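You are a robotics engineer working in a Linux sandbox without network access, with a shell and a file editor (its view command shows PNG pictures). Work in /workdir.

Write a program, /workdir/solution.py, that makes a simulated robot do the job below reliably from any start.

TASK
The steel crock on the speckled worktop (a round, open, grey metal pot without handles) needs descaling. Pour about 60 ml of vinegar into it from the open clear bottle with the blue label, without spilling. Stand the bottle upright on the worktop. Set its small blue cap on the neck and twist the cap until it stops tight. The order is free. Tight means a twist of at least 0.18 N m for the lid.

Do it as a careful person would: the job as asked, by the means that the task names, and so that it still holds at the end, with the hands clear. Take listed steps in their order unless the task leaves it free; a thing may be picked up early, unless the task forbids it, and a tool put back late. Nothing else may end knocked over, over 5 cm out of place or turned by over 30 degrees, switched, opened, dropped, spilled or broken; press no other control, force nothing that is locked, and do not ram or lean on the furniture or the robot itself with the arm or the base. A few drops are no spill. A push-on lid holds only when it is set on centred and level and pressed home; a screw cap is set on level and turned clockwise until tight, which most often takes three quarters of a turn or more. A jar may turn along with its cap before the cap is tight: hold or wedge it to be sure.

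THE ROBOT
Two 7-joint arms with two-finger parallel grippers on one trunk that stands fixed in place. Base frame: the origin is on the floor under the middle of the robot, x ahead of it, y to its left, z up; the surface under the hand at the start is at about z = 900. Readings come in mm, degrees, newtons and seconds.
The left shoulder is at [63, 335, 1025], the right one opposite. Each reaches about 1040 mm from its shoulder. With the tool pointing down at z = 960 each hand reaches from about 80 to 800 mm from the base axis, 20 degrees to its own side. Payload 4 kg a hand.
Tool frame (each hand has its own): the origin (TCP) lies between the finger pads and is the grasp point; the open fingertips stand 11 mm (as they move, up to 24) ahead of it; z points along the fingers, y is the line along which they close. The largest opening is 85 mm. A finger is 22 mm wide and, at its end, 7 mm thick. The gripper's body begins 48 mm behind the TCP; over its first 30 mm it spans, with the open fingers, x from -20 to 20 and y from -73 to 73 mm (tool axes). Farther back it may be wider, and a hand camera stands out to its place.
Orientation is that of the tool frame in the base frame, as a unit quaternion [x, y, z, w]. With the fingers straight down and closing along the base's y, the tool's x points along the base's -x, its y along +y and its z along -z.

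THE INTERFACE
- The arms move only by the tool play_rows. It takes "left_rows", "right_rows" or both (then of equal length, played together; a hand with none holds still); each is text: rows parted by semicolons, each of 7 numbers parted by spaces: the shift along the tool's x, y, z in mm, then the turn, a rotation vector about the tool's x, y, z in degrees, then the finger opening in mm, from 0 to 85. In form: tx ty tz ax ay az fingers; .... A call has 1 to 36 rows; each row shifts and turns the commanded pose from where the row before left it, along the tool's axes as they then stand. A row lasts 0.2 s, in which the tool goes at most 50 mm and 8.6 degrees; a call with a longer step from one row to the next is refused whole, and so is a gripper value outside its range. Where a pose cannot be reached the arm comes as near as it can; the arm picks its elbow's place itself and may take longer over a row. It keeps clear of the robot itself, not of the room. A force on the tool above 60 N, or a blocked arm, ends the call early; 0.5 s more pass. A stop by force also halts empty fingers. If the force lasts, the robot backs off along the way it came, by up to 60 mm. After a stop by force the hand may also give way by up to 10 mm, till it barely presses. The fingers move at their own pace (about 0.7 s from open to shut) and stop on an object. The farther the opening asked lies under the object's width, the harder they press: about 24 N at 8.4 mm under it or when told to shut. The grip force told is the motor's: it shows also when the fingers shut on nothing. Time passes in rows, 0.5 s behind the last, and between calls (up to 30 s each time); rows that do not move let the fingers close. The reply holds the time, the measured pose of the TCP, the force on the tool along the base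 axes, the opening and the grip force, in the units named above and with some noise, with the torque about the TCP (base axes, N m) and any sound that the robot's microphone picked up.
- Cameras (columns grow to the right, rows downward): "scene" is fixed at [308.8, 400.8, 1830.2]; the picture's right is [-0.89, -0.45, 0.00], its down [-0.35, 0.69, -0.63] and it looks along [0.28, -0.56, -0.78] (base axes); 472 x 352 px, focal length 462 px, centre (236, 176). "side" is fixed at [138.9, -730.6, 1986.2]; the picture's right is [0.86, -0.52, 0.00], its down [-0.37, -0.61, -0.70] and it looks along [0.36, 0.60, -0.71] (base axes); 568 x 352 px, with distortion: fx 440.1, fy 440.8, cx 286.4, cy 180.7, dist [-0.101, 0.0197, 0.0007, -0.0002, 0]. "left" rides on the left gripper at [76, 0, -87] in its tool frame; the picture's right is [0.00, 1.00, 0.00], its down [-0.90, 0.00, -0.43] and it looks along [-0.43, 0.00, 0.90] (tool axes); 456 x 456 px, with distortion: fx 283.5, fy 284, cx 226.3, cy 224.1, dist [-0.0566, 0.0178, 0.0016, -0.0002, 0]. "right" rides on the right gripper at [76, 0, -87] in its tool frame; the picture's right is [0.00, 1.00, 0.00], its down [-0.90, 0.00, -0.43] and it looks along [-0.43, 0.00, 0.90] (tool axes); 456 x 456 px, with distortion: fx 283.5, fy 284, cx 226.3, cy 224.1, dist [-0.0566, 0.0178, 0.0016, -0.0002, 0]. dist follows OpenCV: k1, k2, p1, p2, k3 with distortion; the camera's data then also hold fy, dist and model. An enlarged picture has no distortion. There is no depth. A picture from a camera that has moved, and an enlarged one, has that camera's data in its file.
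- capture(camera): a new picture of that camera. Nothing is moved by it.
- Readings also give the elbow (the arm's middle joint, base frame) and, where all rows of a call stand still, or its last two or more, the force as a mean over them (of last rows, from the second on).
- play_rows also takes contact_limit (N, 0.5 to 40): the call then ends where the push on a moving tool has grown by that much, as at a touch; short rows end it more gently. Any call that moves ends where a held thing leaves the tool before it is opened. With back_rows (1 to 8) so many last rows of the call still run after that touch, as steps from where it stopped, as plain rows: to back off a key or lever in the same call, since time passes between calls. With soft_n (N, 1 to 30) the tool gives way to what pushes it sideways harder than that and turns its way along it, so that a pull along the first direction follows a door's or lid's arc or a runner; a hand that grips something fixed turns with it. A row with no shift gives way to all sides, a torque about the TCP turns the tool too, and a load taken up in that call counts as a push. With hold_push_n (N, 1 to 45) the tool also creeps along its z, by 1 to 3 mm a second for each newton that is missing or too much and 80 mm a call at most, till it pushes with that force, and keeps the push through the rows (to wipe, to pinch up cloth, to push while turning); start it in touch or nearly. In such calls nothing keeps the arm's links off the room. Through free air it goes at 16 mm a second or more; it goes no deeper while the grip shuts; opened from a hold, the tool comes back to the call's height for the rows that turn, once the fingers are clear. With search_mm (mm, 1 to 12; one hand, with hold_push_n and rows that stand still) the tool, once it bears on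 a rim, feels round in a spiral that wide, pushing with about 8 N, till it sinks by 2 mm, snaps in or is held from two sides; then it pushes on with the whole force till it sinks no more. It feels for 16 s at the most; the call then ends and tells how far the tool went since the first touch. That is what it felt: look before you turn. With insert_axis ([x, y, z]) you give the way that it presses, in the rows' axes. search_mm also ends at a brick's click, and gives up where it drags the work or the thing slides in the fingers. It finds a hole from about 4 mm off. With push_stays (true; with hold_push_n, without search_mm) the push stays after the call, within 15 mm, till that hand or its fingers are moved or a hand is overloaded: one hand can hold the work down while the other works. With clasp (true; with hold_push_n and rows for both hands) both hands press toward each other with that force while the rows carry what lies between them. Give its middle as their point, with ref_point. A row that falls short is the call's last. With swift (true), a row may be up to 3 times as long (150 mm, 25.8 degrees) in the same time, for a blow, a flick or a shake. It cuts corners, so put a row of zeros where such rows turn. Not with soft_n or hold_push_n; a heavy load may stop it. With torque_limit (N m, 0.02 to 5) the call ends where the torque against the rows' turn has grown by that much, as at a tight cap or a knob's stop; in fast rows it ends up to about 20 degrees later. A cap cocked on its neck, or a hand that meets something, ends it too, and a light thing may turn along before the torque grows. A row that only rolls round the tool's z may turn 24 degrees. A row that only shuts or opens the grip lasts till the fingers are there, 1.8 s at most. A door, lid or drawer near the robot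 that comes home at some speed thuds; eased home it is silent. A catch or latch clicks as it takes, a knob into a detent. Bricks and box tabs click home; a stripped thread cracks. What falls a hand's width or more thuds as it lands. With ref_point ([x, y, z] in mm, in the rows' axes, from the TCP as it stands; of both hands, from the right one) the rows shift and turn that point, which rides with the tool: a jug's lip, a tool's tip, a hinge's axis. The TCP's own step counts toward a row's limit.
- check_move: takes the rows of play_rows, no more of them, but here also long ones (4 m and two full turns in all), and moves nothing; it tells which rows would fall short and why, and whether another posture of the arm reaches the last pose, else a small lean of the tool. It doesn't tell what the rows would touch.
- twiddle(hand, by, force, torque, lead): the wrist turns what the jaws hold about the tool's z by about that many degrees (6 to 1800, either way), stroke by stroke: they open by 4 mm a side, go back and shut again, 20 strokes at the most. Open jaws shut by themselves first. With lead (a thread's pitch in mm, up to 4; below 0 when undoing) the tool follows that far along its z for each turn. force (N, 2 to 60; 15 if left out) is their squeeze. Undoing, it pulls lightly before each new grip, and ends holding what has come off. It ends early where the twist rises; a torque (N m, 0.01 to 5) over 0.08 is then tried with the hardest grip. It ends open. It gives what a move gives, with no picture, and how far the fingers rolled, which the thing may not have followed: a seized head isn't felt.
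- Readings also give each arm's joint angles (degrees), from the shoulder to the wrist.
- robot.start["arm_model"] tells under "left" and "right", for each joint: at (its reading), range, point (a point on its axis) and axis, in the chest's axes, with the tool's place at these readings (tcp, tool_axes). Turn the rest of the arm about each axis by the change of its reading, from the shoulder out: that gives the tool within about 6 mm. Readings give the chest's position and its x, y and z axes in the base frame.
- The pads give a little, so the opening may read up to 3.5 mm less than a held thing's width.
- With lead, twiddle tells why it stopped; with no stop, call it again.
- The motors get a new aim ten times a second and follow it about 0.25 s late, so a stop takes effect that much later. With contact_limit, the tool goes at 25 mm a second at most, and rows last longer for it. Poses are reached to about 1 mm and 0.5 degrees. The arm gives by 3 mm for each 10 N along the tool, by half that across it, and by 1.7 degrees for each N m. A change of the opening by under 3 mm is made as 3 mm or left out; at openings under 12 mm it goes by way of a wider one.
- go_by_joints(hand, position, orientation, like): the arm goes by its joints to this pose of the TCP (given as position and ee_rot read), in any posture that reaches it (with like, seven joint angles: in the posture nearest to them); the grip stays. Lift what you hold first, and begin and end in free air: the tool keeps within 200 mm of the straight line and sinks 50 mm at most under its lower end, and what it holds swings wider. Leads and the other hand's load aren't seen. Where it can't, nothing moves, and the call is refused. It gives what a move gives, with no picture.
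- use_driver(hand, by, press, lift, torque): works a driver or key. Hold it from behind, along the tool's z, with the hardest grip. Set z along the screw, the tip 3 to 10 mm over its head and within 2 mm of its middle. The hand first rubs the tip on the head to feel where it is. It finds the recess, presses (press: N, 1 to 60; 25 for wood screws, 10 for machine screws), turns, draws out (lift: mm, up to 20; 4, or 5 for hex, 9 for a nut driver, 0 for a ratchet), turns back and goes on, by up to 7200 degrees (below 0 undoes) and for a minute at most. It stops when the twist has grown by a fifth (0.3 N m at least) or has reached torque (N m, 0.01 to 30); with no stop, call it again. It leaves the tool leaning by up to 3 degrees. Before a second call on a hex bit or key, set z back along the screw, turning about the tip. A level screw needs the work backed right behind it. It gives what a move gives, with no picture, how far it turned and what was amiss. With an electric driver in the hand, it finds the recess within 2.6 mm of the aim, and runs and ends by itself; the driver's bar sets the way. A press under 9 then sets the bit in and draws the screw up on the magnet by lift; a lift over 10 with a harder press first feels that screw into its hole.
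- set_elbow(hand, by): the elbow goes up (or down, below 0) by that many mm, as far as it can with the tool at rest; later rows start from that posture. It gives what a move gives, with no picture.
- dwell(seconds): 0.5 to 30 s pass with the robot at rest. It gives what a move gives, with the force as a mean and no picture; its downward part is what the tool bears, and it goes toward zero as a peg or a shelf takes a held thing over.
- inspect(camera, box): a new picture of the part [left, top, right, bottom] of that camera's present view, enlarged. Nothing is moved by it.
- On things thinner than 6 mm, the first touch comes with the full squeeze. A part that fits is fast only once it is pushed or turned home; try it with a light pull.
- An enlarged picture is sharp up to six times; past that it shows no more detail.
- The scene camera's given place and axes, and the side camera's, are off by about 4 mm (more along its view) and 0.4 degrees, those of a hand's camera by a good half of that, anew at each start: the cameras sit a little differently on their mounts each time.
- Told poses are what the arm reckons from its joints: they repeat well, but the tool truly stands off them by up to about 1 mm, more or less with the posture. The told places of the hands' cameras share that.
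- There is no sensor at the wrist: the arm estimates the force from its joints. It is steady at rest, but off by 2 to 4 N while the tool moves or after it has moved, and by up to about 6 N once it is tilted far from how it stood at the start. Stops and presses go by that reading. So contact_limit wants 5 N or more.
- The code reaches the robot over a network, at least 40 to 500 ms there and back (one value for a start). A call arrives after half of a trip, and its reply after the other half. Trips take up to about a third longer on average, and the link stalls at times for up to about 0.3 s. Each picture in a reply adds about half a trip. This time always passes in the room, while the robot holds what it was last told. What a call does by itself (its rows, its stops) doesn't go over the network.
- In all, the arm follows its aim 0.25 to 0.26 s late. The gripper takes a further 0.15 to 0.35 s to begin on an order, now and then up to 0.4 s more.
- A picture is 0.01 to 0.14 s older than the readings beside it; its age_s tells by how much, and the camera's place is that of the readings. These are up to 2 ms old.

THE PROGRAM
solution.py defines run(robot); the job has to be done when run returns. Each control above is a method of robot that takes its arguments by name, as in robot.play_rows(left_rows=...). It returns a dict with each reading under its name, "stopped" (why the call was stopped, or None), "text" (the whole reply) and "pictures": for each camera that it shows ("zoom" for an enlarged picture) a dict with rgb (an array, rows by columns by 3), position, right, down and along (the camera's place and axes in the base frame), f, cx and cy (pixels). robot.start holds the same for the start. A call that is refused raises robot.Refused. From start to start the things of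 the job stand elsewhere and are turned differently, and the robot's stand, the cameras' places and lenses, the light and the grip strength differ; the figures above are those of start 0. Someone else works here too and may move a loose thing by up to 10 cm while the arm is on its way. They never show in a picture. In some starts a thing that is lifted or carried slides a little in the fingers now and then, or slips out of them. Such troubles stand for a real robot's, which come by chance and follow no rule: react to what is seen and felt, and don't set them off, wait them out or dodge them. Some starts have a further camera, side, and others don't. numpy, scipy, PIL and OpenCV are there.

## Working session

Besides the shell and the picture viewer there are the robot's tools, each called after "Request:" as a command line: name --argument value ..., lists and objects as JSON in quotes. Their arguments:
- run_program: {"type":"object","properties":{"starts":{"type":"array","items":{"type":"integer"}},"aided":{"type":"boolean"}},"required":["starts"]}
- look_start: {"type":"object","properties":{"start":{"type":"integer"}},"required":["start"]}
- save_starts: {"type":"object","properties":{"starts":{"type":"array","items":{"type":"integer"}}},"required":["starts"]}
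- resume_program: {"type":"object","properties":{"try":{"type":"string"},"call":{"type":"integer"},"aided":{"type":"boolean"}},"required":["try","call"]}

Start 0 reads:
t: 0.0
left_position: [356.0, 122.0, 1235.9]
left_ee_rot: [0.0, 1.0, 0.0, 0.0]
left_ft_force: [0.0, 0.0, 0.0]
left_moment: [0.0, 0.0, 0.0]
left_width: 85.1
left_grasp_force: 0.0
left_joint angles: [32.1, 9.1, -3.7, 61.4, 0.6, 109.5, 144.5]
left_elbow: [119.0, 299.8, 1440.1]
right_position: [326.2, -186.9, 1236.1]
right_ee_rot: [0.0, 1.0, 0.0, 0.0]
right_ft_force: [0.0, 0.0, 0.0]
right_moment: [0.0, 0.0, 0.0]
right_width: 85.1
right_grasp_force: 0.0
right_joint angles: [27.5, 0.6, -0.5, 70.8, 0.0, 108.6, 152.0]
right_elbow: [65.9, -333.2, 1446.0]
chest position: [-0.1, 0.1, 1025.1]
chest axes: [[1.0, -0.0002, 0.0], [0.0002, 1.0, 0.0], [0.0, 0.0, 1.0]]
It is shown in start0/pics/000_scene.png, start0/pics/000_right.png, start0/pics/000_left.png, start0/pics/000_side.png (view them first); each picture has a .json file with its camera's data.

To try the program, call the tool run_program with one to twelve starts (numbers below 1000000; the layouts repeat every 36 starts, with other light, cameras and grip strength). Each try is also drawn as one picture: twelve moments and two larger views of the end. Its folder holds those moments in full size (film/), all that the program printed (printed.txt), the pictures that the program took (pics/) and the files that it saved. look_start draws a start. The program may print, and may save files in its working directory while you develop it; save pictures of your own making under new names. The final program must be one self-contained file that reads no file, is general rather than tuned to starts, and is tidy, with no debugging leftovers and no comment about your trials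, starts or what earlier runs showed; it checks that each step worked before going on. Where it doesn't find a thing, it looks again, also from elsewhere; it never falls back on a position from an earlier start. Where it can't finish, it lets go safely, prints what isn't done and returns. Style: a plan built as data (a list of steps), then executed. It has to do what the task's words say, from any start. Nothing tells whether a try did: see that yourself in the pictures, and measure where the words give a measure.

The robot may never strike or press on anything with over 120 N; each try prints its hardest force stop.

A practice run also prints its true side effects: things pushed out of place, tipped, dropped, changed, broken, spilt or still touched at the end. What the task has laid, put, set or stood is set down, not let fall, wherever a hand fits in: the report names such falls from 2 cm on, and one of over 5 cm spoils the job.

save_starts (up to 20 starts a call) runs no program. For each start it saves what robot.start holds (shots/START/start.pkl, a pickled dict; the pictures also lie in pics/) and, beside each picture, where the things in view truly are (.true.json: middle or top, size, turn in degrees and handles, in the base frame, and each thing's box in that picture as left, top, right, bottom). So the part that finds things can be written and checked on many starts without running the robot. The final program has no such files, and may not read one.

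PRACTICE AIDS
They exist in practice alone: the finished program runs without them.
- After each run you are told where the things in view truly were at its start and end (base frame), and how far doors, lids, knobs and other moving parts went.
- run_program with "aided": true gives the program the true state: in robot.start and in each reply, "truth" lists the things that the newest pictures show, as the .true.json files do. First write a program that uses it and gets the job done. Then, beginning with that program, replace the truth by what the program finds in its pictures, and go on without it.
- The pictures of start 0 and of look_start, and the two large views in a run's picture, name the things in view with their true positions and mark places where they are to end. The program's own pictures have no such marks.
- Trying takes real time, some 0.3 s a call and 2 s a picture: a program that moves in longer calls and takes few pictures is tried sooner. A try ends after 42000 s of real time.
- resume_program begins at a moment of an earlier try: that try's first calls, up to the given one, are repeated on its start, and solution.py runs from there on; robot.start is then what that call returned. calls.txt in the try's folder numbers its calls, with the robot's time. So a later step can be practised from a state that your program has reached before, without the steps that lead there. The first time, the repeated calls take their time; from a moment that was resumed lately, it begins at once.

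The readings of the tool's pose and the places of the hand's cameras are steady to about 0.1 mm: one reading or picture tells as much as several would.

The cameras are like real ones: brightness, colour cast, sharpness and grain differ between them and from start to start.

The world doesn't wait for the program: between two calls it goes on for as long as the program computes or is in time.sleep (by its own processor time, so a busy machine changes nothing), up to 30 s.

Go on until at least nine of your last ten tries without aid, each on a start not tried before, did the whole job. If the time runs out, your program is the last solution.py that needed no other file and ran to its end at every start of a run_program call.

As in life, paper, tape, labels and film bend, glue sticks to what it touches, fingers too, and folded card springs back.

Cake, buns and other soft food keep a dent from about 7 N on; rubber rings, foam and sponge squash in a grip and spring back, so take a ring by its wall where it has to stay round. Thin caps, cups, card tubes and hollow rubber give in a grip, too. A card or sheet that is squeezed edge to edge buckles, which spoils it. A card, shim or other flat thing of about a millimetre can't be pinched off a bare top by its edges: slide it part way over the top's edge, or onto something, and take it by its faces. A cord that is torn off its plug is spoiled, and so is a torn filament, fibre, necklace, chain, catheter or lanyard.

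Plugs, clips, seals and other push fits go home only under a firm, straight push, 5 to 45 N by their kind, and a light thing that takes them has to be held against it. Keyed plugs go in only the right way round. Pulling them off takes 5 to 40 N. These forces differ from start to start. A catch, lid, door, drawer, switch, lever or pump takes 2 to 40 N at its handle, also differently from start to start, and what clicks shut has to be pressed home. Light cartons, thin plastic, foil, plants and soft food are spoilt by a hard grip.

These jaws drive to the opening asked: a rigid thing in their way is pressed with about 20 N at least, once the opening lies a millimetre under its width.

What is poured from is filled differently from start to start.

```bash
cd /workdir; ls -laR . | head -50; cat start0/pics/*.json; nproc; free -g; python3 -V; pip list 2>/dev/null
```

```text
.:
total 16
drwxr-xr-x  4 agent agent 4096 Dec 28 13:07 .
drwxr-xr-x 22 root  root  4096 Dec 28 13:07 ..
drwxr-xr-x  2 agent agent 4096 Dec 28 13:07 pics
drwxr-xr-x  3 agent agent 4096 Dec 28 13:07 start0

./pics:
total 8
drwxr-xr-x 2 agent agent 4096 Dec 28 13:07 .
drwxr-xr-x 4 agent agent 4096 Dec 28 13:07 ..

./start0:
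total 12
drwxr-xr-x 3 agent agent 4096 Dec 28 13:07 .
drwxr-xr-x 4 agent agent 4096 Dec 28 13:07 ..
drwxr-xr-x 2 agent agent 4096 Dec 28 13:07 pics

./start0/pics:
total 1364
drwxr-xr-x 2 agent agent   4096 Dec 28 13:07 .
drwxr-xr-x 3 agent agent   4096 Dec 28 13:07 ..
-rw-r--r-- 1 agent agent    272 Jan  1  1970 000_left.json
-rw-r--r-- 1 agent agent 307751 Jan  1  1970 000_left.png
-rw-r--r-- 1 agent agent    273 Jan  1  1970 000_right.json
-rw-r--r-- 1 agent agent 340251 Jan  1  1970 000_right.png
-rw-r--r-- 1 agent agent    196 Jan  1  1970 000_scene.json
-rw-r--r-- 1 agent agent 327148 Jan  1  1970 000_scene.png
-rw-r--r-- 1 agent agent    271 Jan  1  1970 000_side.json
-rw-r--r-- 1 agent agent 388473 Jan  1  1970 000_side.png
{"position": [279.9, 122.7, 1323.2], "right": [0.0014, 1.0, 0.0013], "down": [0.9031, -0.0018, 0.4295], "along": [0.4295, 0.0005, -0.9031], "f": 283.5, "cx": 226.3, "cy": 224.1, "fy": 284.0, "dist": [-0.0566, 0.0178, 0.0016, -0.0002, 0], "model": "radial", "age_s": 0.045}{"position": [251.2, -187.3, 1322.4], "right": [0.0022, 1.0, 0.0017], "down": [0.9032, -0.0027, 0.4292], "along": [0.4292, 0.0006, -0.9032], "f": 283.5, "cx": 226.3, "cy": 224.1, "fy": 284.0, "dist": [-0.0566, 0.0178, 0.0016, -0.0002, 0], "model": "radial", "age_s": 0.023}{"position": [308.8, 400.8, 1830.2], "right": [-0.8908, -0.4543, 0.0], "down": [-0.3538, 0.6937, -0.6273], "along": [0.285, -0.5589, -0.7787], "f": 462.2, "cx": 236.0, "cy": 176.0, "age_s": 0.031}{"position": [138.9, -730.6, 1986.2], "right": [0.8569, -0.5155, 0.0], "down": [-0.367, -0.61, -0.7023], "along": [0.362, 0.6018, -0.7119], "f": 440.1, "cx": 286.4, "cy": 180.7, "fy": 440.8, "dist": [-0.101, 0.0197, 0.0007, -0.0002, 0], "model": "radial", "age_s": 0.044}2
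               total        used        free      shared  buff/cache   available
Mem:               3           0           3           0           0           3
Swap:              0           0           0
Python 3.13.15
```

View /workdir/start0/pics/000_scene.png

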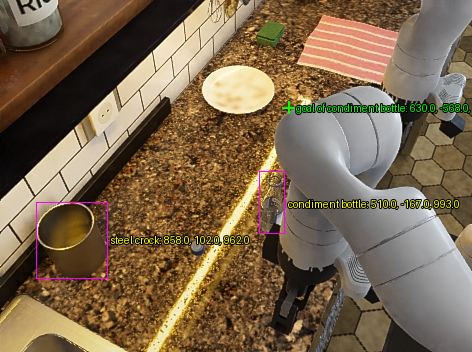

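View /workdir/start0/pics/000_right.png

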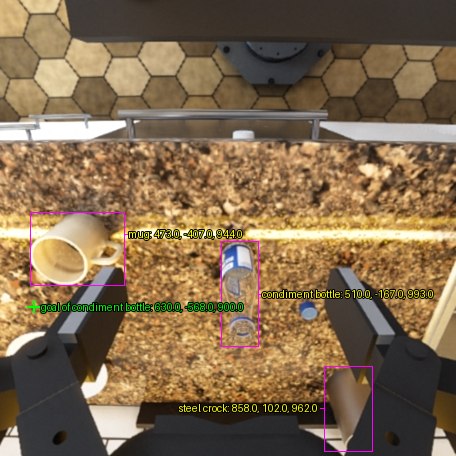

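View /workdir/start0/pics/000_left.png

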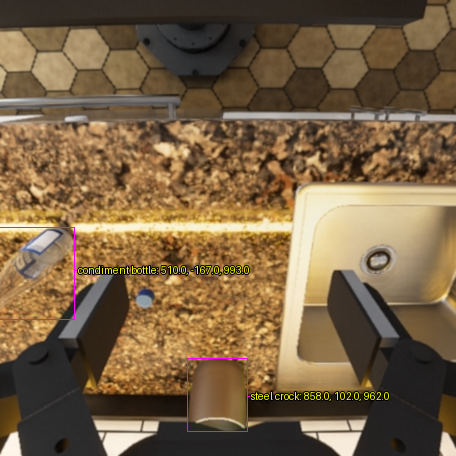

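View /workdir/start0/pics/000_side.png

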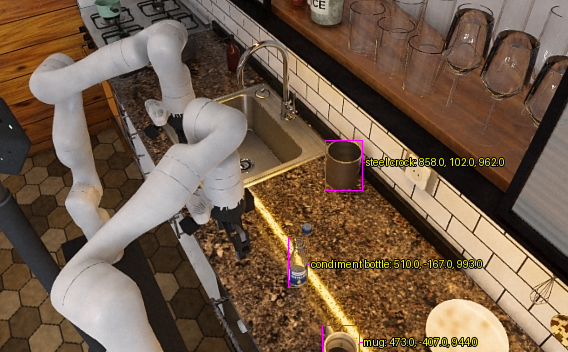

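Request:
save_starts --starts '[0,1,2,3,4,5,6,7,8,9,10,11,12,13,14,15,16,17]'

```text
shots/0: start.pkl, pics/000_scene.true.json, pics/000_right.true.json, pics/000_left.true.json, pics/000_side.true.json
shots/1: start.pkl, pics/000_scene.true.json, pics/000_right.true.json, pics/000_left.true.json, pics/000_side.true.json
shots/2: start.pkl, pics/000_scene.true.json, pics/000_right.true.json, pics/000_left.true.json, pics/000_side.true.json
shots/3: start.pkl, pics/000_scene.true.json, pics/000_right.true.json, pics/000_left.true.json, pics/000_side.true.json
shots/4: start.pkl, pics/000_scene.true.json, pics/000_right.true.json, pics/000_left.true.json, pics/000_side.true.json
shots/5: start.pkl, pics/000_scene.true.json, pics/000_right.true.json, pics/000_left.true.json, pics/000_side.true.json
shots/6: start.pkl, pics/000_scene.true.json, pics/000_right.true.json, pics/000_left.true.json, pics/000_side.true.json
shots/7: start.pkl, pics/000_scene.true.json, pics/000_right.true.json, pics/000_left.true.json, pics/000_side.true.json
shots/8: start.pkl, pics/000_scene.true.json, pics/000_right.true.json, pics/000_left.true.json, pics/000_side.true.json
shots/9: start.pkl, pics/000_scene.true.json, pics/000_right.true.json, pics/000_left.true.json, pics/000_side.true.json
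shots/10: start.pkl, pics/000_scene.true.json, pics/000_right.true.json, pics/000_left.true.json, pics/000_side.true.json
shots/11: start.pkl, pics/000_scene.true.json, pics/000_right.true.json, pics/000_left.true.json, pics/000_side.true.json
shots/12: start.pkl, pics/000_scene.true.json, pics/000_right.true.json, pics/000_left.true.json, pics/000_side.true.json
shots/13: start.pkl, pics/000_scene.true.json, pics/000_right.true.json, pics/000_left.true.json, pics/000_side.true.json
shots/14: start.pkl, pics/000_scene.true.json, pics/000_right.true.json, pics/000_left.true.json, pics/000_side.true.json
shots/15: start.pkl, pics/000_scene.true.json, pics/000_right.true.json, pics/000_left.true.json, pics/000_side.true.json
shots/16: start.pkl, pics/000_scene.true.json, pics/000_right.true.json, pics/000_left.true.json, pics/000_side.true.json
shots/17: start.pkl, pics/000_scene.true.json, pics/000_right.true.json, pics/000_left.true.json, pics/000_side.true.json
```

Request:
save_starts --starts '[18,19,20,21,22,23,24,25,26,27,28,29,30,31,32,33,34,35]'

```text
shots/18: start.pkl, pics/000_scene.true.json, pics/000_right.true.json, pics/000_left.true.json, pics/000_side.true.json
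shots/19: start.pkl, pics/000_scene.true.json, pics/000_right.true.json, pics/000_left.true.json, pics/000_side.true.json
shots/20: start.pkl, pics/000_scene.true.json, pics/000_right.true.json, pics/000_left.true.json, pics/000_side.true.json
shots/21: start.pkl, pics/000_scene.true.json, pics/000_right.true.json, pics/000_left.true.json, pics/000_side.true.json
shots/22: start.pkl, pics/000_scene.true.json, pics/000_right.true.json, pics/000_left.true.json, pics/000_side.true.json
shots/23: start.pkl, pics/000_scene.true.json, pics/000_right.true.json, pics/000_left.true.json, pics/000_side.true.json
shots/24: start.pkl, pics/000_scene.true.json, pics/000_right.true.json, pics/000_left.true.json, pics/000_side.true.json
shots/25: start.pkl, pics/000_scene.true.json, pics/000_right.true.json, pics/000_left.true.json, pics/000_side.true.json
shots/26: start.pkl, pics/000_scene.true.json, pics/000_right.true.json, pics/000_left.true.json, pics/000_side.true.json
shots/27: start.pkl, pics/000_scene.true.json, pics/000_right.true.json, pics/000_left.true.json, pics/000_side.true.json
shots/28: start.pkl, pics/000_scene.true.json, pics/000_right.true.json, pics/000_left.true.json, pics/000_side.true.json
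shots/29: start.pkl, pics/000_scene.true.json, pics/000_right.true.json, pics/000_left.true.json, pics/000_side.true.json
shots/30: start.pkl, pics/000_scene.true.json, pics/000_right.true.json, pics/000_left.true.json, pics/000_side.true.json
shots/31: start.pkl, pics/000_scene.true.json, pics/000_right.true.json, pics/000_left.true.json, pics/000_side.true.json
shots/32: start.pkl, pics/000_scene.true.json, pics/000_right.true.json, pics/000_left.true.json, pics/000_side.true.json
shots/33: start.pkl, pics/000_scene.true.json, pics/000_right.true.json, pics/000_left.true.json, pics/000_side.true.json
shots/34: start.pkl, pics/000_scene.true.json, pics/000_right.true.json, pics/000_left.true.json, pics/000_side.true.json
shots/35: start.pkl, pics/000_scene.true.json, pics/000_right.true.json, pics/000_left.true.json, pics/000_side.true.json
```

```bash
cd /workdir; ls shots/0 shots/0/pics; cat shots/0/pics/*.true.json; python3 -c "
import pickle,pprint
d=pickle.load(open('shots/0/start.pkl','rb'))
for k,v in d.items():
    if k=='pictures':
        for c,p in v.items(): print(c,{a:(b.shape if hasattr(b,'shape') and b.ndim>1 else b) for a,b in p.items()})
    else: print(k, pprint.pformat(v,width=200))
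"; python3 -c "
import numpy,scipy,cv2,PIL;print(numpy.__version__,scipy.__version__,cv2.__version__,PIL.__version__)
import pkgutil;print([m.name for m in pkgutil.iter_modules() if 'site-packages' in str(m.module_finder)])"
```

```text
shots/0:
pics
start.pkl

shots/0/pics:
000_left.json
000_left.png
000_left.true.json
000_right.json
000_right.png
000_right.true.json
000_scene.json
000_scene.png
000_scene.true.json
000_side.json
000_side.png
000_side.true.json
{"time_s": 0.0, "things": [{"name": "condiment bottle", "centre": [510.0, -167.0, 993.0], "size": [53.0, 53.0, 186.0], "yaw": -23.0, "tilt": 0, "foot_top_z": [900.0, 1086.0], "box": [-8, 227, 74, 319]}, {"name": "steel crock", "centre": [858.0, 102.0, 962.0], "size": [116.0, 116.0, 125.0], "yaw": 113.0, "tilt": 0, "foot_top_z": [900.0, 1025.0], "box": [187, 358, 247, 431]}, {"name": "right kitchen unit worktop", "top": [630.0, -568.0, 900.0], "size": [1536.0, 596.0], "yaw": -90.0}, {"name": "mug", "centre": [473.0, -407.0, 944.0], "size": [118.0, 80.0, 88.0], "yaw": 79.0, "tilt": 0, "foot_top_z": [900.0, 988.0]}]}{"time_s": 0.0, "things": [{"name": "condiment bottle", "centre": [510.0, -167.0, 993.0], "size": [53.0, 53.0, 186.0], "yaw": -23.0, "tilt": 0, "foot_top_z": [900.0, 1086.0], "box": [221, 241, 258, 346]}, {"name": "steel crock", "centre": [858.0, 102.0, 962.0], "size": [116.0, 116.0, 125.0], "yaw": 113.0, "tilt": 0, "foot_top_z": [900.0, 1025.0], "box": [324, 366, 372, 451]}, {"name": "right kitchen unit worktop", "top": [630.0, -568.0, 900.0], "size": [1536.0, 596.0], "yaw": -90.0}, {"name": "mug", "centre": [473.0, -407.0, 944.0], "size": [118.0, 80.0, 88.0], "yaw": 79.0, "tilt": 0, "foot_top_z": [900.0, 988.0], "box": [30, 212, 124, 285]}]}{"time_s": 0.0, "things": [{"name": "condiment bottle", "centre":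 [510.0, -167.0, 993.0], "size": [53.0, 53.0, 186.0], "yaw": -23.0, "tilt": 0, "foot_top_z": [900.0, 1086.0], "box": [259, 171, 284, 233]}, {"name": "steel crock", "centre": [858.0, 102.0, 962.0], "size": [116.0, 116.0, 125.0], "yaw": 113.0, "tilt": 0, "foot_top_z": [900.0, 1025.0], "box": [36, 202, 107, 278]}, {"name": "right kitchen unit worktop", "top": [630.0, -568.0, 900.0], "size": [1536.0, 596.0], "yaw": -90.0}, {"name": "mug", "centre": [473.0, -407.0, 944.0], "size": [118.0, 80.0, 88.0], "yaw": 79.0, "tilt": 0, "foot_top_z": [900.0, 988.0]}]}{"time_s": 0.0, "things": [{"name": "condiment bottle", "centre": [510.0, -167.0, 993.0], "size": [53.0, 53.0, 186.0], "yaw": -23.0, "tilt": 0, "foot_top_z": [900.0, 1086.0], "box": [288, 237, 307, 287]}, {"name": "steel crock", "centre": [858.0, 102.0, 962.0], "size": [116.0, 116.0, 125.0], "yaw": 113.0, "tilt": 0, "foot_top_z": [900.0, 1025.0], "box": [325, 140, 362, 190]}, {"name": "right kitchen unit worktop", "top": [630.0, -568.0, 900.0], "size": [1536.0, 596.0], "yaw": -90.0}, {"name": "mug", "centre": [473.0, -407.0, 944.0], "size": [118.0, 80.0, 88.0], "yaw": 79.0, "tilt": 0, "foot_top_z": [900.0, 988.0], "box": [322, 325, 359, 370]}]}stopped None
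text ('t: 0.0\n'
 'left_position: [356.0, 122.0, 1235.9]\n'
 'left_ee_rot: [0.0, 1.0, 0.0, 0.0]\n'
 'left_ft_force: [0.0, 0.0, 0.0]\n'
 'left_moment: [0.0, 0.0, 0.0]\n'
 'left_width: 85.1\n'
 'left_grasp_force: 0.0\n'
 'left_joint angles: [32.1, 9.1, -3.7, 61.4, 0.6, 109.5, 144.5]\n'
 'left_elbow: [119.0, 299.8, 1440.1]\n'
 'right_position: [326.2, -186.9, 1236.1]\n'
 'right_ee_rot: [0.0, 1.0, 0.0, 0.0]\n'
 'right_ft_force: [0.0, 0.0, 0.0]\n'
 'right_moment: [0.0, 0.0, 0.0]\n'
 'right_width: 85.1\n'
 'right_grasp_force: 0.0\n'
 'right_joint angles: [27.5, 0.6, -0.5, 70.8, 0.0, 108.6, 152.0]\n'
 'right_elbow: [65.9, -333.2, 1446.0]\n'
 'chest position: [-0.1, 0.1, 1025.1]\n'
 'chest axes: [[1.0, -0.0002, 0.0], [0.0002, 1.0, 0.0], [0.0, 0.0, 1.0]]')
t 0.0
left_position [356.0, 122.0, 1235.9]
left_ee_rot [0.0, 1.0, 0.0, 0.0]
left_ft_force [0.0, 0.0, 0.0]
left_moment [0.0, 0.0, 0.0]
left_width 85.1
left_grasp_force 0.0
left_joint angles [32.1, 9.1, -3.7, 61.4, 0.6, 109.5, 144.5]
left_elbow [119.0, 299.8, 1440.1]
right_position [326.2, -186.9, 1236.1]
right_ee_rot [0.0, 1.0, 0.0, 0.0]
right_ft_force [0.0, 0.0, 0.0]
right_moment [0.0, 0.0, 0.0]
right_width 85.1
right_grasp_force 0.0
right_joint angles [27.5, 0.6, -0.5, 70.8, 0.0, 108.6, 152.0]
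right_elbow [65.9, -333.2, 1446.0]
chest position [-0.1, 0.1, 1025.1]
chest axes [[1.0, -0.0002, 0.0], [0.0002, 1.0, 0.0], [0.0, 0.0, 1.0]]
scene {'position': array([ 308.8,  400.8, 1830.2]), 'right': array([-0.8908, -0.4543,  0.    ]), 'down': array([-0.3538,  0.6937, -0.6273]), 'along': array([ 0.285 , -0.5589, -0.7787]), 'f': 462.2, 'cx': 236.0, 'cy': 176.0, 'age_s': 0.031, 'rgb': (352, 472, 3)}
right {'position': array([ 251.2, -187.3, 1322.4]), 'right': array([0.0022, 1.    , 0.0017]), 'down': array([ 0.9032, -0.0027,  0.4292]), 'along': array([ 4.292e-01,  6.000e-04, -9.032e-01]), 'f': 283.5, 'cx': 226.3, 'cy': 224.1, 'fy': 284.0, 'dist': array([-0.0566,  0.0178,  0.0016, -0.0002,  0.    ]), 'model': 'radial', 'age_s': 0.023, 'rgb': (456, 456, 3)}
left {'position': array([ 279.9,  122.7, 1323.2]), 'right': array([0.0014, 1.    , 0.0013]), 'down': array([ 0.9031, -0.0018,  0.4295]), 'along': array([ 4.295e-01,  5.000e-04, -9.031e-01]), 'f': 283.5, 'cx': 226.3, 'cy': 224.1, 'fy': 284.0, 'dist': array([-0.0566,  0.0178,  0.0016, -0.0002,  0.    ]), 'model': 'radial', 'age_s': 0.045, 'rgb': (456, 456, 3)}
side {'position': array([ 138.9, -730.6, 1986.2]), 'right': array([ 0.8569, -0.5155,  0.    ]), 'down': array([-0.367 , -0.61  , -0.7023]), 'along': array([ 0.362 ,  0.6018, -0.7119]), 'f': 440.1, 'cx': 286.4, 'cy': 180.7, 'fy': 440.8, 'dist': array([-0.101 ,  0.0197,  0.0007, -0.0002,  0.    ]), 'model': 'radial', 'age_s': 0.044, 'rgb': (352, 568, 3)}
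arm_model {'left': {'at': [32.07, 9.06, -3.69, 61.43, 0.62, 109.52, 144.49],
          'axis': [[0.0, 0.0, -1.0], [0.5309, 0.8474, 0.0], [0.1335, -0.0836, 0.9875], [0.5836, 0.8119, -0.0101], [0.7673, -0.5474, 0.3342], [0.5807, 0.8141, 0.0001], [0.0001, 0.0001, -1.0]],
          'point': [[60.0, 330.0, -128.4], [62.9, 334.6, 0.0], [94.3, 322.4, 207.8], [118.7, 299.6, 415.6], [274.9, 180.3, 485.3], [356.1, 122.2, 520.7], [356.0, 122.1, 353.2]],
          'range': [[-175.0, 175.0], [-126.0, 126.0], [-175.0, 175.0], [2.0, 145.0], [-175.0, 175.0], [-117.0, 117.0], [-175.0, 175.0]],
          'slides': [False, False, False, False, False, False, False],
          'tcp': [356.0, 122.1, 211.2],
          'tool_axes': [[-1.0, -0.0001, 0.0], [-0.0001, 1.0, 0.0001], [0.0001, 0.0001, -1.0]]},
 'right': {'at': [27.46, 0.6, -0.54, 70.82, -0.02, 108.58, 151.96],
           'axis': [[0.0, 0.0, 1.0], [-0.4611, 0.8874, 0.0], [-0.0093, -0.0049, -0.9999], [-0.4695, 0.8829, 0.0001], [-0.837, -0.445, -0.3186], [-0.4696, 0.8829, 0.0004], [0.0002, -0.0004, 1.0]],
           'point': [[60.0, -330.0, -128.4], [62.5, -334.8, 0.0], [67.4, -339.4, 210.4], [66.4, -332.8, 420.7], [237.8, -234.4, 487.1], [326.4, -187.1, 520.9], [326.3, -186.9, 353.4]],
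           'range': [[-175.0, 175.0], [-126.0, 126.0], [-175.0, 175.0], [2.0, 145.0], [-175.0, 175.0], [-117.0, 117.0], [-175.0, 175.0]],
           'slides': [False, False, False, False, False, False, False],
           'tcp': [326.2, -186.8, 211.4],
           'tool_axes': [[-1.0, 0.0006, 0.0002], [0.0006, 1.0, 0.0004], [-0.0002, 0.0004, -1.0]]}}
2.3.5 1.16.1 4.12.0 12.3.0
['OpenGL', 'PIL', 'absl', 'etils', 'fsspec', 'glfw', 'importlib_resources', 'mujoco', 'numpy', 'scipy', 'typing_extensions', 'zipp']
```

```bash
cd /workdir; cat > summ.py <<'E'
import pickle,json,glob
import numpy as np
for s in range(36):
    d=pickle.load(open(f'shots/{s}/start.pkl','rb'))
    th={}
    for f in glob.glob(f'shots/{s}/pics/*.true.json'):
        for t in json.load(open(f))['things']: th[t['name']]=t
    print(s,'L',d['left_position'],'R',d['right_position'],d['chest position'], list(d['pictures']), d['pictures']['left']['rgb'].shape, d['pictures']['left']['f'])
    for n,t in th.items():
        print('     ',n,t.get('centre',t.get('top')),t['size'],t['yaw'])
E
python3 summ.py
```

```text
0 L [356.0, 122.0, 1235.9] R [326.2, -186.9, 1236.1] [-0.1, 0.1, 1025.1] ['scene', 'right', 'left', 'side'] (456, 456, 3) 283.5
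      condiment bottle [510.0, -167.0, 993.0] [53.0, 53.0, 186.0] -23.0
      steel crock [858.0, 102.0, 962.0] [116.0, 116.0, 125.0] 113.0
      right kitchen unit worktop [630.0, -568.0, 900.0] [1536.0, 596.0] -90.0
      mug [473.0, -407.0, 944.0] [118.0, 80.0, 88.0] 79.0
1 L [367.8, 78.0, 1235.7] R [307.7, -216.7, 1236.0] [-0.1, -0.1, 1024.9] ['scene', 'right', 'left', 'side'] (456, 456, 3) 283.5
      condiment bottle [318.0, -163.0, 993.0] [53.0, 53.0, 186.0] 171.0
      steel crock [744.0, -206.0, 962.0] [116.0, 116.0, 125.0] 109.0
      right kitchen unit worktop [580.0, -518.0, 900.0] [1536.0, 596.0] -90.0
      lid [580.0, 20.0, 909.0] [32.0, 32.0, 18.0] -90.0
      mug [423.0, -516.0, 944.0] [118.0, 80.0, 88.0] 80.0
      tumbler [680.0, -15.0, 1558.0] [74.0, 70.0, 95.0] 113.0
2 L [346.1, 146.7, 1236.2] R [344.4, -150.5, 1236.0] [-0.0, 0.1, 1024.9] ['scene', 'right', 'left', 'side'] (456, 456, 3) 283.5
      condiment bottle [405.0, 34.0, 993.0] [53.0, 53.0, 186.0] 174.0
      steel crock [722.0, -141.0, 962.0] [116.0, 116.0, 125.0] 163.0
      right kitchen unit worktop [580.0, -518.0, 900.0] [1536.0, 596.0] -90.0
      lid [580.0, 20.0, 909.0] [32.0, 32.0, 18.0] -90.0
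3 L [374.3, 41.3, 1236.0] R [339.1, -310.5, 1236.3] [0.1, 0.1, 1024.9] ['scene', 'right', 'left', 'side'] (456, 456, 3) 283.5
      condiment bottle [529.0, -381.0, 993.0] [53.0, 53.0, 186.0] 68.0
      steel crock [749.0, 23.0, 962.0] [116.0, 116.0, 125.0] -120.0
      right kitchen unit worktop [630.0, -518.0, 900.0] [1536.0, 596.0] -90.0
      mug [473.0, -522.0, 944.0] [118.0, 80.0, 88.0] 79.0
      lid [630.0, 20.0, 909.0] [32.0, 32.0, 18.0] -90.0
4 L [375.7, -23.1, 1235.2] R [299.3, -349.3, 1236.5] [0.1, -0.0, 1024.7] ['scene', 'right', 'left', 'side'] (456, 456, 3) 283.5
      condiment bottle [501.0, -462.0, 993.0] [53.0, 53.0, 186.0] 36.0
      steel crock [730.0, -202.0, 962.0] [116.0, 116.0, 125.0] -123.0
      right kitchen unit worktop [630.0, -518.0, 900.0] [1536.0, 596.0] -90.0
      lid [630.0, 20.0, 909.0] [32.0, 32.0, 18.0] -90.0
      mug [473.0, -603.0, 944.0] [118.0, 80.0, 88.0] 79.0
5 L [354.1, 127.1, 1235.8] R [315.8, -205.0, 1235.9] [-0.2, -0.3, 1024.9] ['scene', 'right', 'left', 'side'] (456, 456, 3) 283.5
      condiment bottle [674.0, -179.0, 993.0] [53.0, 53.0, 186.0] -95.0
      steel crock [686.0, -8.0, 962.0] [116.0, 116.0, 125.0] 16.0
      right kitchen unit worktop [580.0, -518.0, 900.0] [1536.0, 596.0] -90.0
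      lid [580.0, 20.0, 909.0] [32.0, 32.0, 18.0] -90.0
      mug [423.0, -471.0, 944.0] [118.0, 80.0, 88.0] 79.0
6 L [340.6, 159.6, 1260.4] R [330.0, -179.4, 1236.8] [0.1, -0.1, 1024.8] ['scene', 'right', 'left', 'side'] (456, 456, 3) 283.5
      condiment bottle [666.0, -55.0, 993.0] [53.0, 53.0, 186.0] -133.0
      steel crock [793.0, -13.0, 962.0] [116.0, 116.0, 125.0] -169.0
      right kitchen unit worktop [580.0, -568.0, 900.0] [1536.0, 596.0] -90.0
      mug [423.0, -371.0, 944.0] [118.0, 80.0, 88.0] 79.0
      lid [580.0, -30.0, 909.0] [32.0, 32.0, 18.0] -90.0
7 L [369.0, 74.9, 1236.1] R [310.8, -211.4, 1236.0] [0.0, 0.0, 1024.7] ['scene', 'right', 'left', 'side'] (456, 456, 3) 283.5
      condiment bottle [390.0, -116.0, 993.0] [53.0, 53.0, 186.0] 139.0
      steel crock [623.0, -227.0, 962.0] [116.0, 116.0, 125.0] 98.0
      right kitchen unit worktop [580.0, -518.0, 900.0] [1536.0, 596.0] -90.0
      lid [580.0, 20.0, 909.0] [32.0, 32.0, 18.0] -90.0
      tumbler [680.0, -15.0, 1558.0] [74.0, 70.0, 95.0] 112.0
8 L [346.3, 147.1, 1235.9] R [350.6, -136.6, 1236.1] [-0.0, 0.2, 1024.9] ['scene', 'right', 'left', 'side'] (456, 456, 3) 283.5
      condiment bottle [372.0, 47.0, 993.0] [53.0, 53.0, 186.0] 76.0
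      steel crock [737.0, 19.0, 962.0] [116.0, 116.0, 125.0] 34.0
      right kitchen unit worktop [580.0, -568.0, 900.0] [1536.0, 596.0] -90.0
      mug [423.0, -351.0, 944.0] [118.0, 80.0, 88.0] 79.0
      lid [580.0, -30.0, 909.0] [32.0, 32.0, 18.0] -90.0
9 L [365.5, 88.2, 1236.2] R [330.7, -179.7, 1236.2] [-0.0, -0.2, 1024.8] ['scene', 'right', 'left', 'side'] (456, 456, 3) 283.5
      condiment bottle [431.0, -86.0, 993.0] [53.0, 53.0, 186.0] 96.0
      steel crock [662.0, -149.0, 962.0] [116.0, 116.0, 125.0] -5.0
      right kitchen unit worktop [630.0, -518.0, 900.0] [1536.0, 596.0] -90.0
      lid [630.0, 20.0, 909.0] [32.0, 32.0, 18.0] -90.0
10 L [342.5, 155.9, 1236.4] R [346.3, -145.9, 1236.0] [-0.1, -0.0, 1024.6] ['scene', 'right', 'left', 'side'] (456, 456, 3) 283.5
      condiment bottle [682.0, -128.0, 993.0] [53.0, 53.0, 186.0] 158.0
      steel crock [724.0, 185.0, 962.0] [116.0, 116.0, 125.0] -118.0
      right kitchen unit worktop [680.0, -468.0, 900.0] [1536.0, 596.0] -90.0
11 L [372.4, 53.8, 1236.0] R [314.2, -206.7, 1235.9] [0.0, 0.1, 1024.8] ['scene', 'right', 'left', 'side'] (456, 456, 3) 283.5
      condiment bottle [417.0, -100.0, 993.0] [53.0, 53.0, 186.0] -178.0
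      steel crock [593.0, -112.0, 962.0] [116.0, 116.0, 125.0] 71.0
      right kitchen unit worktop [630.0, -518.0, 900.0] [1536.0, 596.0] -90.0
      lid [630.0, 20.0, 909.0] [32.0, 32.0, 18.0] -90.0
12 L [315.6, 205.7, 1235.8] R [367.8, -80.9, 1236.0] [-0.0, -0.1, 1024.7] ['scene', 'right', 'left', 'side'] (456, 456, 3) 283.5
      condiment bottle [545.0, 145.0, 993.0] [53.0, 53.0, 186.0] 5.0
      steel crock [786.0, 257.0, 962.0] [116.0, 116.0, 125.0] -90.0
      right kitchen unit worktop [580.0, -468.0, 900.0] [1536.0, 596.0] -90.0
      lid [580.0, 70.0, 909.0] [32.0, 32.0, 18.0] -90.0
      mug [380.0, -363.0, 944.0] [118.0, 80.0, 88.0] 79.0
      tumbler [680.0, -141.0, 1558.0] [74.0, 70.0, 95.0] 11.0
13 L [353.7, 127.3, 1236.1] R [292.0, -591.9, 1236.0] [-0.2, 0.2, 1024.8] ['scene', 'right', 'left', 'side'] (456, 456, 3) 283.5
      condiment bottle [652.0, -198.0, 993.0] [53.0, 53.0, 186.0] 42.0
      steel crock [815.0, 116.0, 962.0] [116.0, 116.0, 125.0] 68.0
      right kitchen unit worktop [630.0, -568.0, 900.0] [1536.0, 596.0] -90.0
      mug [473.0, -311.0, 944.0] [118.0, 80.0, 88.0] 79.0
14 L [360.5, 106.8, 1235.8] R [316.9, -202.2, 1260.8] [-0.1, 0.1, 1024.8] ['scene', 'right', 'left', 'side'] (456, 456, 3) 283.5
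      condiment bottle [520.0, -100.0, 993.0] [53.0, 53.0, 186.0] 110.0
      steel crock [798.0, -50.0, 962.0] [116.0, 116.0, 125.0] 18.0
      right kitchen unit worktop [580.0, -518.0, 900.0] [1536.0, 596.0] -90.0
      mug [423.0, -384.0, 944.0] [118.0, 80.0, 88.0] 79.0
      lid [580.0, 20.0, 909.0] [32.0, 32.0, 18.0] -90.0
15 L [341.7, 156.9, 1268.1] R [329.0, -554.2, 1236.2] [0.1, -0.0, 1024.7] ['scene', 'right', 'left', 'side'] (456, 456, 3) 283.5
      condiment bottle [816.0, -96.0, 993.0] [53.0, 53.0, 186.0] -37.0
      steel crock [799.0, 268.0, 962.0] [116.0, 116.0, 125.0] -64.0
      right kitchen unit worktop [680.0, -468.0, 900.0] [1536.0, 596.0] -90.0
      mug [523.0, -403.0, 944.0] [118.0, 80.0, 88.0] 79.0
16 L [362.8, 99.7, 1236.1] R [336.7, -168.5, 1257.6] [0.0, 0.1, 1024.7] ['scene', 'right', 'left', 'side'] (456, 456, 3) 283.5
      condiment bottle [417.0, -72.0, 993.0] [53.0, 53.0, 186.0] -169.0
      steel crock [811.0, -50.0, 962.0] [116.0, 116.0, 125.0] -12.0
      right kitchen unit worktop [630.0, -568.0, 900.0] [1536.0, 596.0] -90.0
      lid [630.0, -30.0, 909.0] [32.0, 32.0, 18.0] -90.0
17 L [327.2, 185.7, 1236.1] R [363.4, -98.1, 1236.1] [0.1, -0.1, 1024.9] ['scene', 'right', 'left', 'side'] (456, 456, 3) 283.5
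      condiment bottle [456.0, -9.0, 993.0] [53.0, 53.0, 186.0] 174.0
      steel crock [731.0, 154.0, 962.0] [116.0, 116.0, 125.0] 88.0
      right kitchen unit worktop [630.0, -468.0, 900.0] [1536.0, 596.0] -90.0
      mug [473.0, -323.0, 944.0] [118.0, 80.0, 88.0] 79.0
18 L [353.7, 128.3, 1236.0] R [323.9, -192.2, 1264.0] [0.0, -0.0, 1024.9] ['scene', 'right', 'left', 'side'] (456, 456, 3) 283.5
      condiment bottle [586.0, -88.0, 993.0] [53.0, 53.0, 186.0] -83.0
      steel crock [772.0, 34.0, 962.0] [116.0, 116.0, 125.0] 2.0
      right kitchen unit worktop [580.0, -518.0, 900.0] [1536.0, 596.0] -90.0
      mug [423.0, -318.0, 944.0] [118.0, 80.0, 88.0] 79.0
      lid [580.0, 20.0, 909.0] [32.0, 32.0, 18.0] -90.0
19 L [303.3, 222.4, 1235.7] R [373.8, -41.6, 1236.0] [-0.0, 0.0, 1024.7] ['scene', 'right', 'left', 'side'] (456, 456, 3) 283.5
      condiment bottle [652.0, 292.0, 993.0] [53.0, 53.0, 186.0] -127.0
      steel crock [740.0, 102.0, 962.0] [116.0, 116.0, 125.0] -2.0
      right kitchen unit worktop [630.0, -468.0, 900.0] [1536.0, 596.0] -90.0
      mug [473.0, -226.0, 944.0] [118.0, 80.0, 88.0] 79.0
      lid [630.0, 70.0, 909.0] [32.0, 32.0, 18.0] -90.0
20 L [359.4, 113.5, 1236.3] R [320.1, -197.4, 1235.9] [-0.2, -0.1, 1024.9] ['scene', 'right', 'left', 'side'] (456, 456, 3) 283.5
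      condiment bottle [538.0, -76.0, 993.0] [53.0, 53.0, 186.0] -63.0
      steel crock [832.0, -157.0, 962.0] [116.0, 116.0, 125.0] -133.0
      right kitchen unit worktop [680.0, -518.0, 900.0] [1536.0, 596.0] -90.0
21 L [366.2, 83.2, 1236.2] R [342.5, -154.3, 1236.3] [-0.1, -0.1, 1024.6] ['scene', 'right', 'left', 'side'] (456, 456, 3) 283.5
      condiment bottle [355.0, -64.0, 993.0] [53.0, 53.0, 186.0] -133.0
      steel crock [806.0, -14.0, 962.0] [116.0, 116.0, 125.0] 122.0
      right kitchen unit worktop [630.0, -618.0, 900.0] [1536.0, 596.0] -90.0
      mug [473.0, -409.0, 944.0] [118.0, 80.0, 88.0] 79.0
      lid [630.0, -80.0, 909.0] [32.0, 32.0, 18.0] -90.0
22 L [322.1, 195.1, 1236.5] R [357.9, -115.7, 1236.4] [-0.1, 0.0, 1024.8] ['scene', 'right', 'left', 'side'] (456, 456, 3) 283.5
      condiment bottle [569.0, 80.0, 993.0] [53.0, 53.0, 186.0] 0.0
      steel crock [806.0, 211.0, 962.0] [116.0, 116.0, 125.0] 174.0
      right kitchen unit worktop [580.0, -518.0, 900.0] [1536.0, 596.0] -90.0
      lid [580.0, 20.0, 909.0] [32.0, 32.0, 18.0] -90.0
      tumbler [680.0, -103.0, 1558.0] [74.0, 70.0, 95.0] 172.0
23 L [312.7, 208.0, 1236.4] R [356.0, -120.4, 1264.0] [0.1, -0.0, 1024.9] ['scene', 'right', 'left', 'side'] (456, 456, 3) 283.5
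      condiment bottle [595.0, 60.0, 993.0] [53.0, 53.0, 186.0] -70.0
      steel crock [784.0, 184.0, 962.0] [116.0, 116.0, 125.0] -108.0
      right kitchen unit worktop [680.0, -518.0, 900.0] [1536.0, 596.0] -90.0
24 L [373.6, 335.3, 1129.4] R [261.8, -377.8, 1235.7] [0.0, 0.0, 1024.8] ['scene', 'right', 'left', 'side'] (456, 456, 3) 283.5
      condiment bottle [583.0, -507.0, 993.0] [53.0, 53.0, 186.0] -85.0
      steel crock [745.0, -305.0, 962.0] [116.0, 116.0, 125.0] 97.0
      right kitchen unit worktop [630.0, -518.0, 900.0] [1536.0, 596.0] -90.0
      mug [473.0, -606.0, 944.0] [118.0, 80.0, 88.0] 79.0
25 L [362.6, 100.7, 1235.9] R [320.0, -198.2, 1235.9] [0.1, 0.0, 1024.7] ['scene', 'right', 'left', 'side'] (456, 456, 3) 283.5
      condiment bottle [608.0, -126.0, 993.0] [53.0, 53.0, 186.0] -87.0
      steel crock [807.0, -13.0, 962.0] [116.0, 116.0, 125.0] -152.0
      right kitchen unit worktop [630.0, -518.0, 900.0] [1536.0, 596.0] -90.0
      lid [630.0, 20.0, 909.0] [32.0, 32.0, 18.0] -90.0
26 L [319.1, 199.1, 1236.0] R [346.2, -148.0, 1236.5] [-0.0, 0.0, 1024.7] ['scene', 'right', 'left', 'side'] (456, 456, 3) 283.5
      condiment bottle [307.0, -45.0, 993.0] [53.0, 53.0, 186.0] 81.0
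      steel crock [784.0, 157.0, 962.0] [116.0, 116.0, 125.0] 23.0
      right kitchen unit worktop [580.0, -518.0, 900.0] [1536.0, 596.0] -90.0
      mug [376.0, -413.0, 944.0] [118.0, 80.0, 88.0] 79.0
      lid [580.0, 20.0, 909.0] [32.0, 32.0, 18.0] -90.0
27 L [360.5, 109.3, 1235.5] R [339.3, -164.0, 1236.0] [0.1, 0.1, 1024.9] ['scene', 'right', 'left', 'side'] (456, 456, 3) 283.5
      condiment bottle [416.0, -55.0, 993.0] [53.0, 53.0, 186.0] 164.0
      steel crock [866.0, -23.0, 962.0] [116.0, 116.0, 125.0] -87.0
      right kitchen unit worktop [630.0, -518.0, 900.0] [1536.0, 596.0] -90.0
      mug [473.0, -288.0, 944.0] [118.0, 80.0, 88.0] 79.0
      lid [630.0, 20.0, 909.0] [32.0, 32.0, 18.0] -90.0
28 L [342.3, 157.7, 1236.4] R [362.3, -100.7, 1235.8] [-0.1, -0.0, 1024.8] ['scene', 'right', 'left', 'side'] (456, 456, 3) 283.5
      condiment bottle [640.0, -27.0, 993.0] [53.0, 53.0, 186.0] -69.0
      steel crock [861.0, 195.0, 962.0] [116.0, 116.0, 125.0] -15.0
      right kitchen unit worktop [680.0, -468.0, 900.0] [1536.0, 596.0] -90.0
29 L [351.0, 135.7, 1236.1] R [344.4, -151.2, 1236.2] [-0.1, -0.0, 1024.8] ['scene', 'right', 'left', 'side'] (456, 456, 3) 283.5
      condiment bottle [391.0, 56.0, 993.0] [53.0, 53.0, 186.0] -92.0
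      steel crock [798.0, 21.0, 962.0] [116.0, 116.0, 125.0] 111.0
      right kitchen unit worktop [630.0, -518.0, 900.0] [1536.0, 596.0] -90.0
      mug [376.0, -413.0, 944.0] [118.0, 80.0, 88.0] 79.0
      lid [630.0, 20.0, 909.0] [32.0, 32.0, 18.0] -90.0
30 L [351.5, 133.7, 1256.9] R [331.2, -178.0, 1236.1] [-0.1, 0.1, 1024.7] ['scene', 'right', 'left', 'side'] (456, 456, 3) 283.5
      condiment bottle [512.0, -187.0, 993.0] [53.0, 53.0, 186.0] -96.0
      steel crock [768.0, 89.0, 962.0] [116.0, 116.0, 125.0] -67.0
      right kitchen unit worktop [630.0, -518.0, 900.0] [1536.0, 596.0] -90.0
31 L [367.8, 79.3, 1236.1] R [320.8, -196.2, 1236.0] [0.1, 0.0, 1024.7] ['scene', 'right', 'left', 'side'] (456, 456, 3) 283.5
      condiment bottle [644.0, -257.0, 993.0] [53.0, 53.0, 186.0] -171.0
      steel crock [674.0, -110.0, 962.0] [116.0, 116.0, 125.0] -163.0
      right kitchen unit worktop [680.0, -518.0, 900.0] [1536.0, 596.0] -90.0
32 L [371.3, 59.2, 1236.2] R [305.3, -219.5, 1235.8] [0.1, 0.1, 1024.9] ['scene', 'right', 'left', 'side'] (456, 456, 3) 283.5
      condiment bottle [744.0, -260.0, 993.0] [53.0, 53.0, 186.0] -3.0
      steel crock [749.0, 10.0, 962.0] [116.0, 116.0, 125.0] 105.0
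      right kitchen unit worktop [630.0, -518.0, 900.0] [1536.0, 596.0] -90.0
      lid [630.0, 20.0, 909.0] [32.0, 32.0, 18.0] -90.0
33 L [338.4, 164.3, 1236.0] R [343.2, -154.5, 1236.2] [0.1, 0.0, 1024.6] ['scene', 'right', 'left', 'side'] (456, 456, 3) 283.5
      condiment bottle [347.0, -103.0, 993.0] [53.0, 53.0, 186.0] -3.0
      steel crock [852.0, 133.0, 962.0] [116.0, 116.0, 125.0] -99.0
      right kitchen unit worktop [630.0, -518.0, 900.0] [1536.0, 596.0] -90.0
      mug [473.0, -371.0, 944.0] [118.0, 80.0, 88.0] 79.0
34 L [344.7, 150.2, 1236.0] R [295.4, -589.4, 1236.0] [0.0, 0.1, 1024.7] ['scene', 'right', 'left', 'side'] (456, 456, 3) 283.5
      condiment bottle [591.0, -205.0, 993.0] [53.0, 53.0, 186.0] -15.0
      steel crock [666.0, 150.0, 962.0] [116.0, 116.0, 125.0] 105.0
      right kitchen unit worktop [580.0, -518.0, 900.0] [1536.0, 596.0] -90.0
      mug [306.0, -413.0, 944.0] [118.0, 80.0, 88.0] 79.0
      lid [580.0, 20.0, 909.0] [32.0, 32.0, 18.0] -90.0
35 L [329.1, 182.5, 1257.6] R [345.0, -150.2, 1236.0] [-0.1, 0.1, 1024.9] ['scene', 'right', 'left', 'side'] (456, 456, 3) 283.5
      condiment bottle [398.0, 60.0, 993.0] [53.0, 53.0, 186.0] 26.0
      steel crock [854.0, 33.0, 962.0] [116.0, 116.0, 125.0] 177.0
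      right kitchen unit worktop [630.0, -568.0, 900.0] [1536.0, 596.0] -90.0
      mug [473.0, -387.0, 944.0] [118.0, 80.0, 88.0] 79.0
      lid [630.0, -30.0, 909.0] [32.0, 32.0, 18.0] -90.0
```

```bash
cd /workdir; mkdir -p v; cat > mont.py <<'E'
import pickle,sys,cv2,numpy as np
def mont(starts,out):
    rows=[]
    for s in starts:
        d=pickle.load(open(f'shots/{s}/start.pkl','rb'))
        ims=[]
        for c in ['scene','side','right','left']:
            im=d['pictures'][c]['rgb'][...,::-1].copy()
            h,w=im.shape[:2]
            W=500 if c in('scene','side') else 380
            im=cv2.resize(im,(W,380),interpolation=cv2.INTER_AREA)
            ims.append(im)
        r=np.hstack(ims); cv2.putText(r,str(s),(5,25),0,0.9,(0,255,0),2)
        rows.append(r)
    cv2.imwrite(out,np.vstack(rows))
for i in range(9): mont(range(4*i,4*i+4),f'v/m{i}.jpg')
E
python3 mont.py
```

```text
(no output)
```

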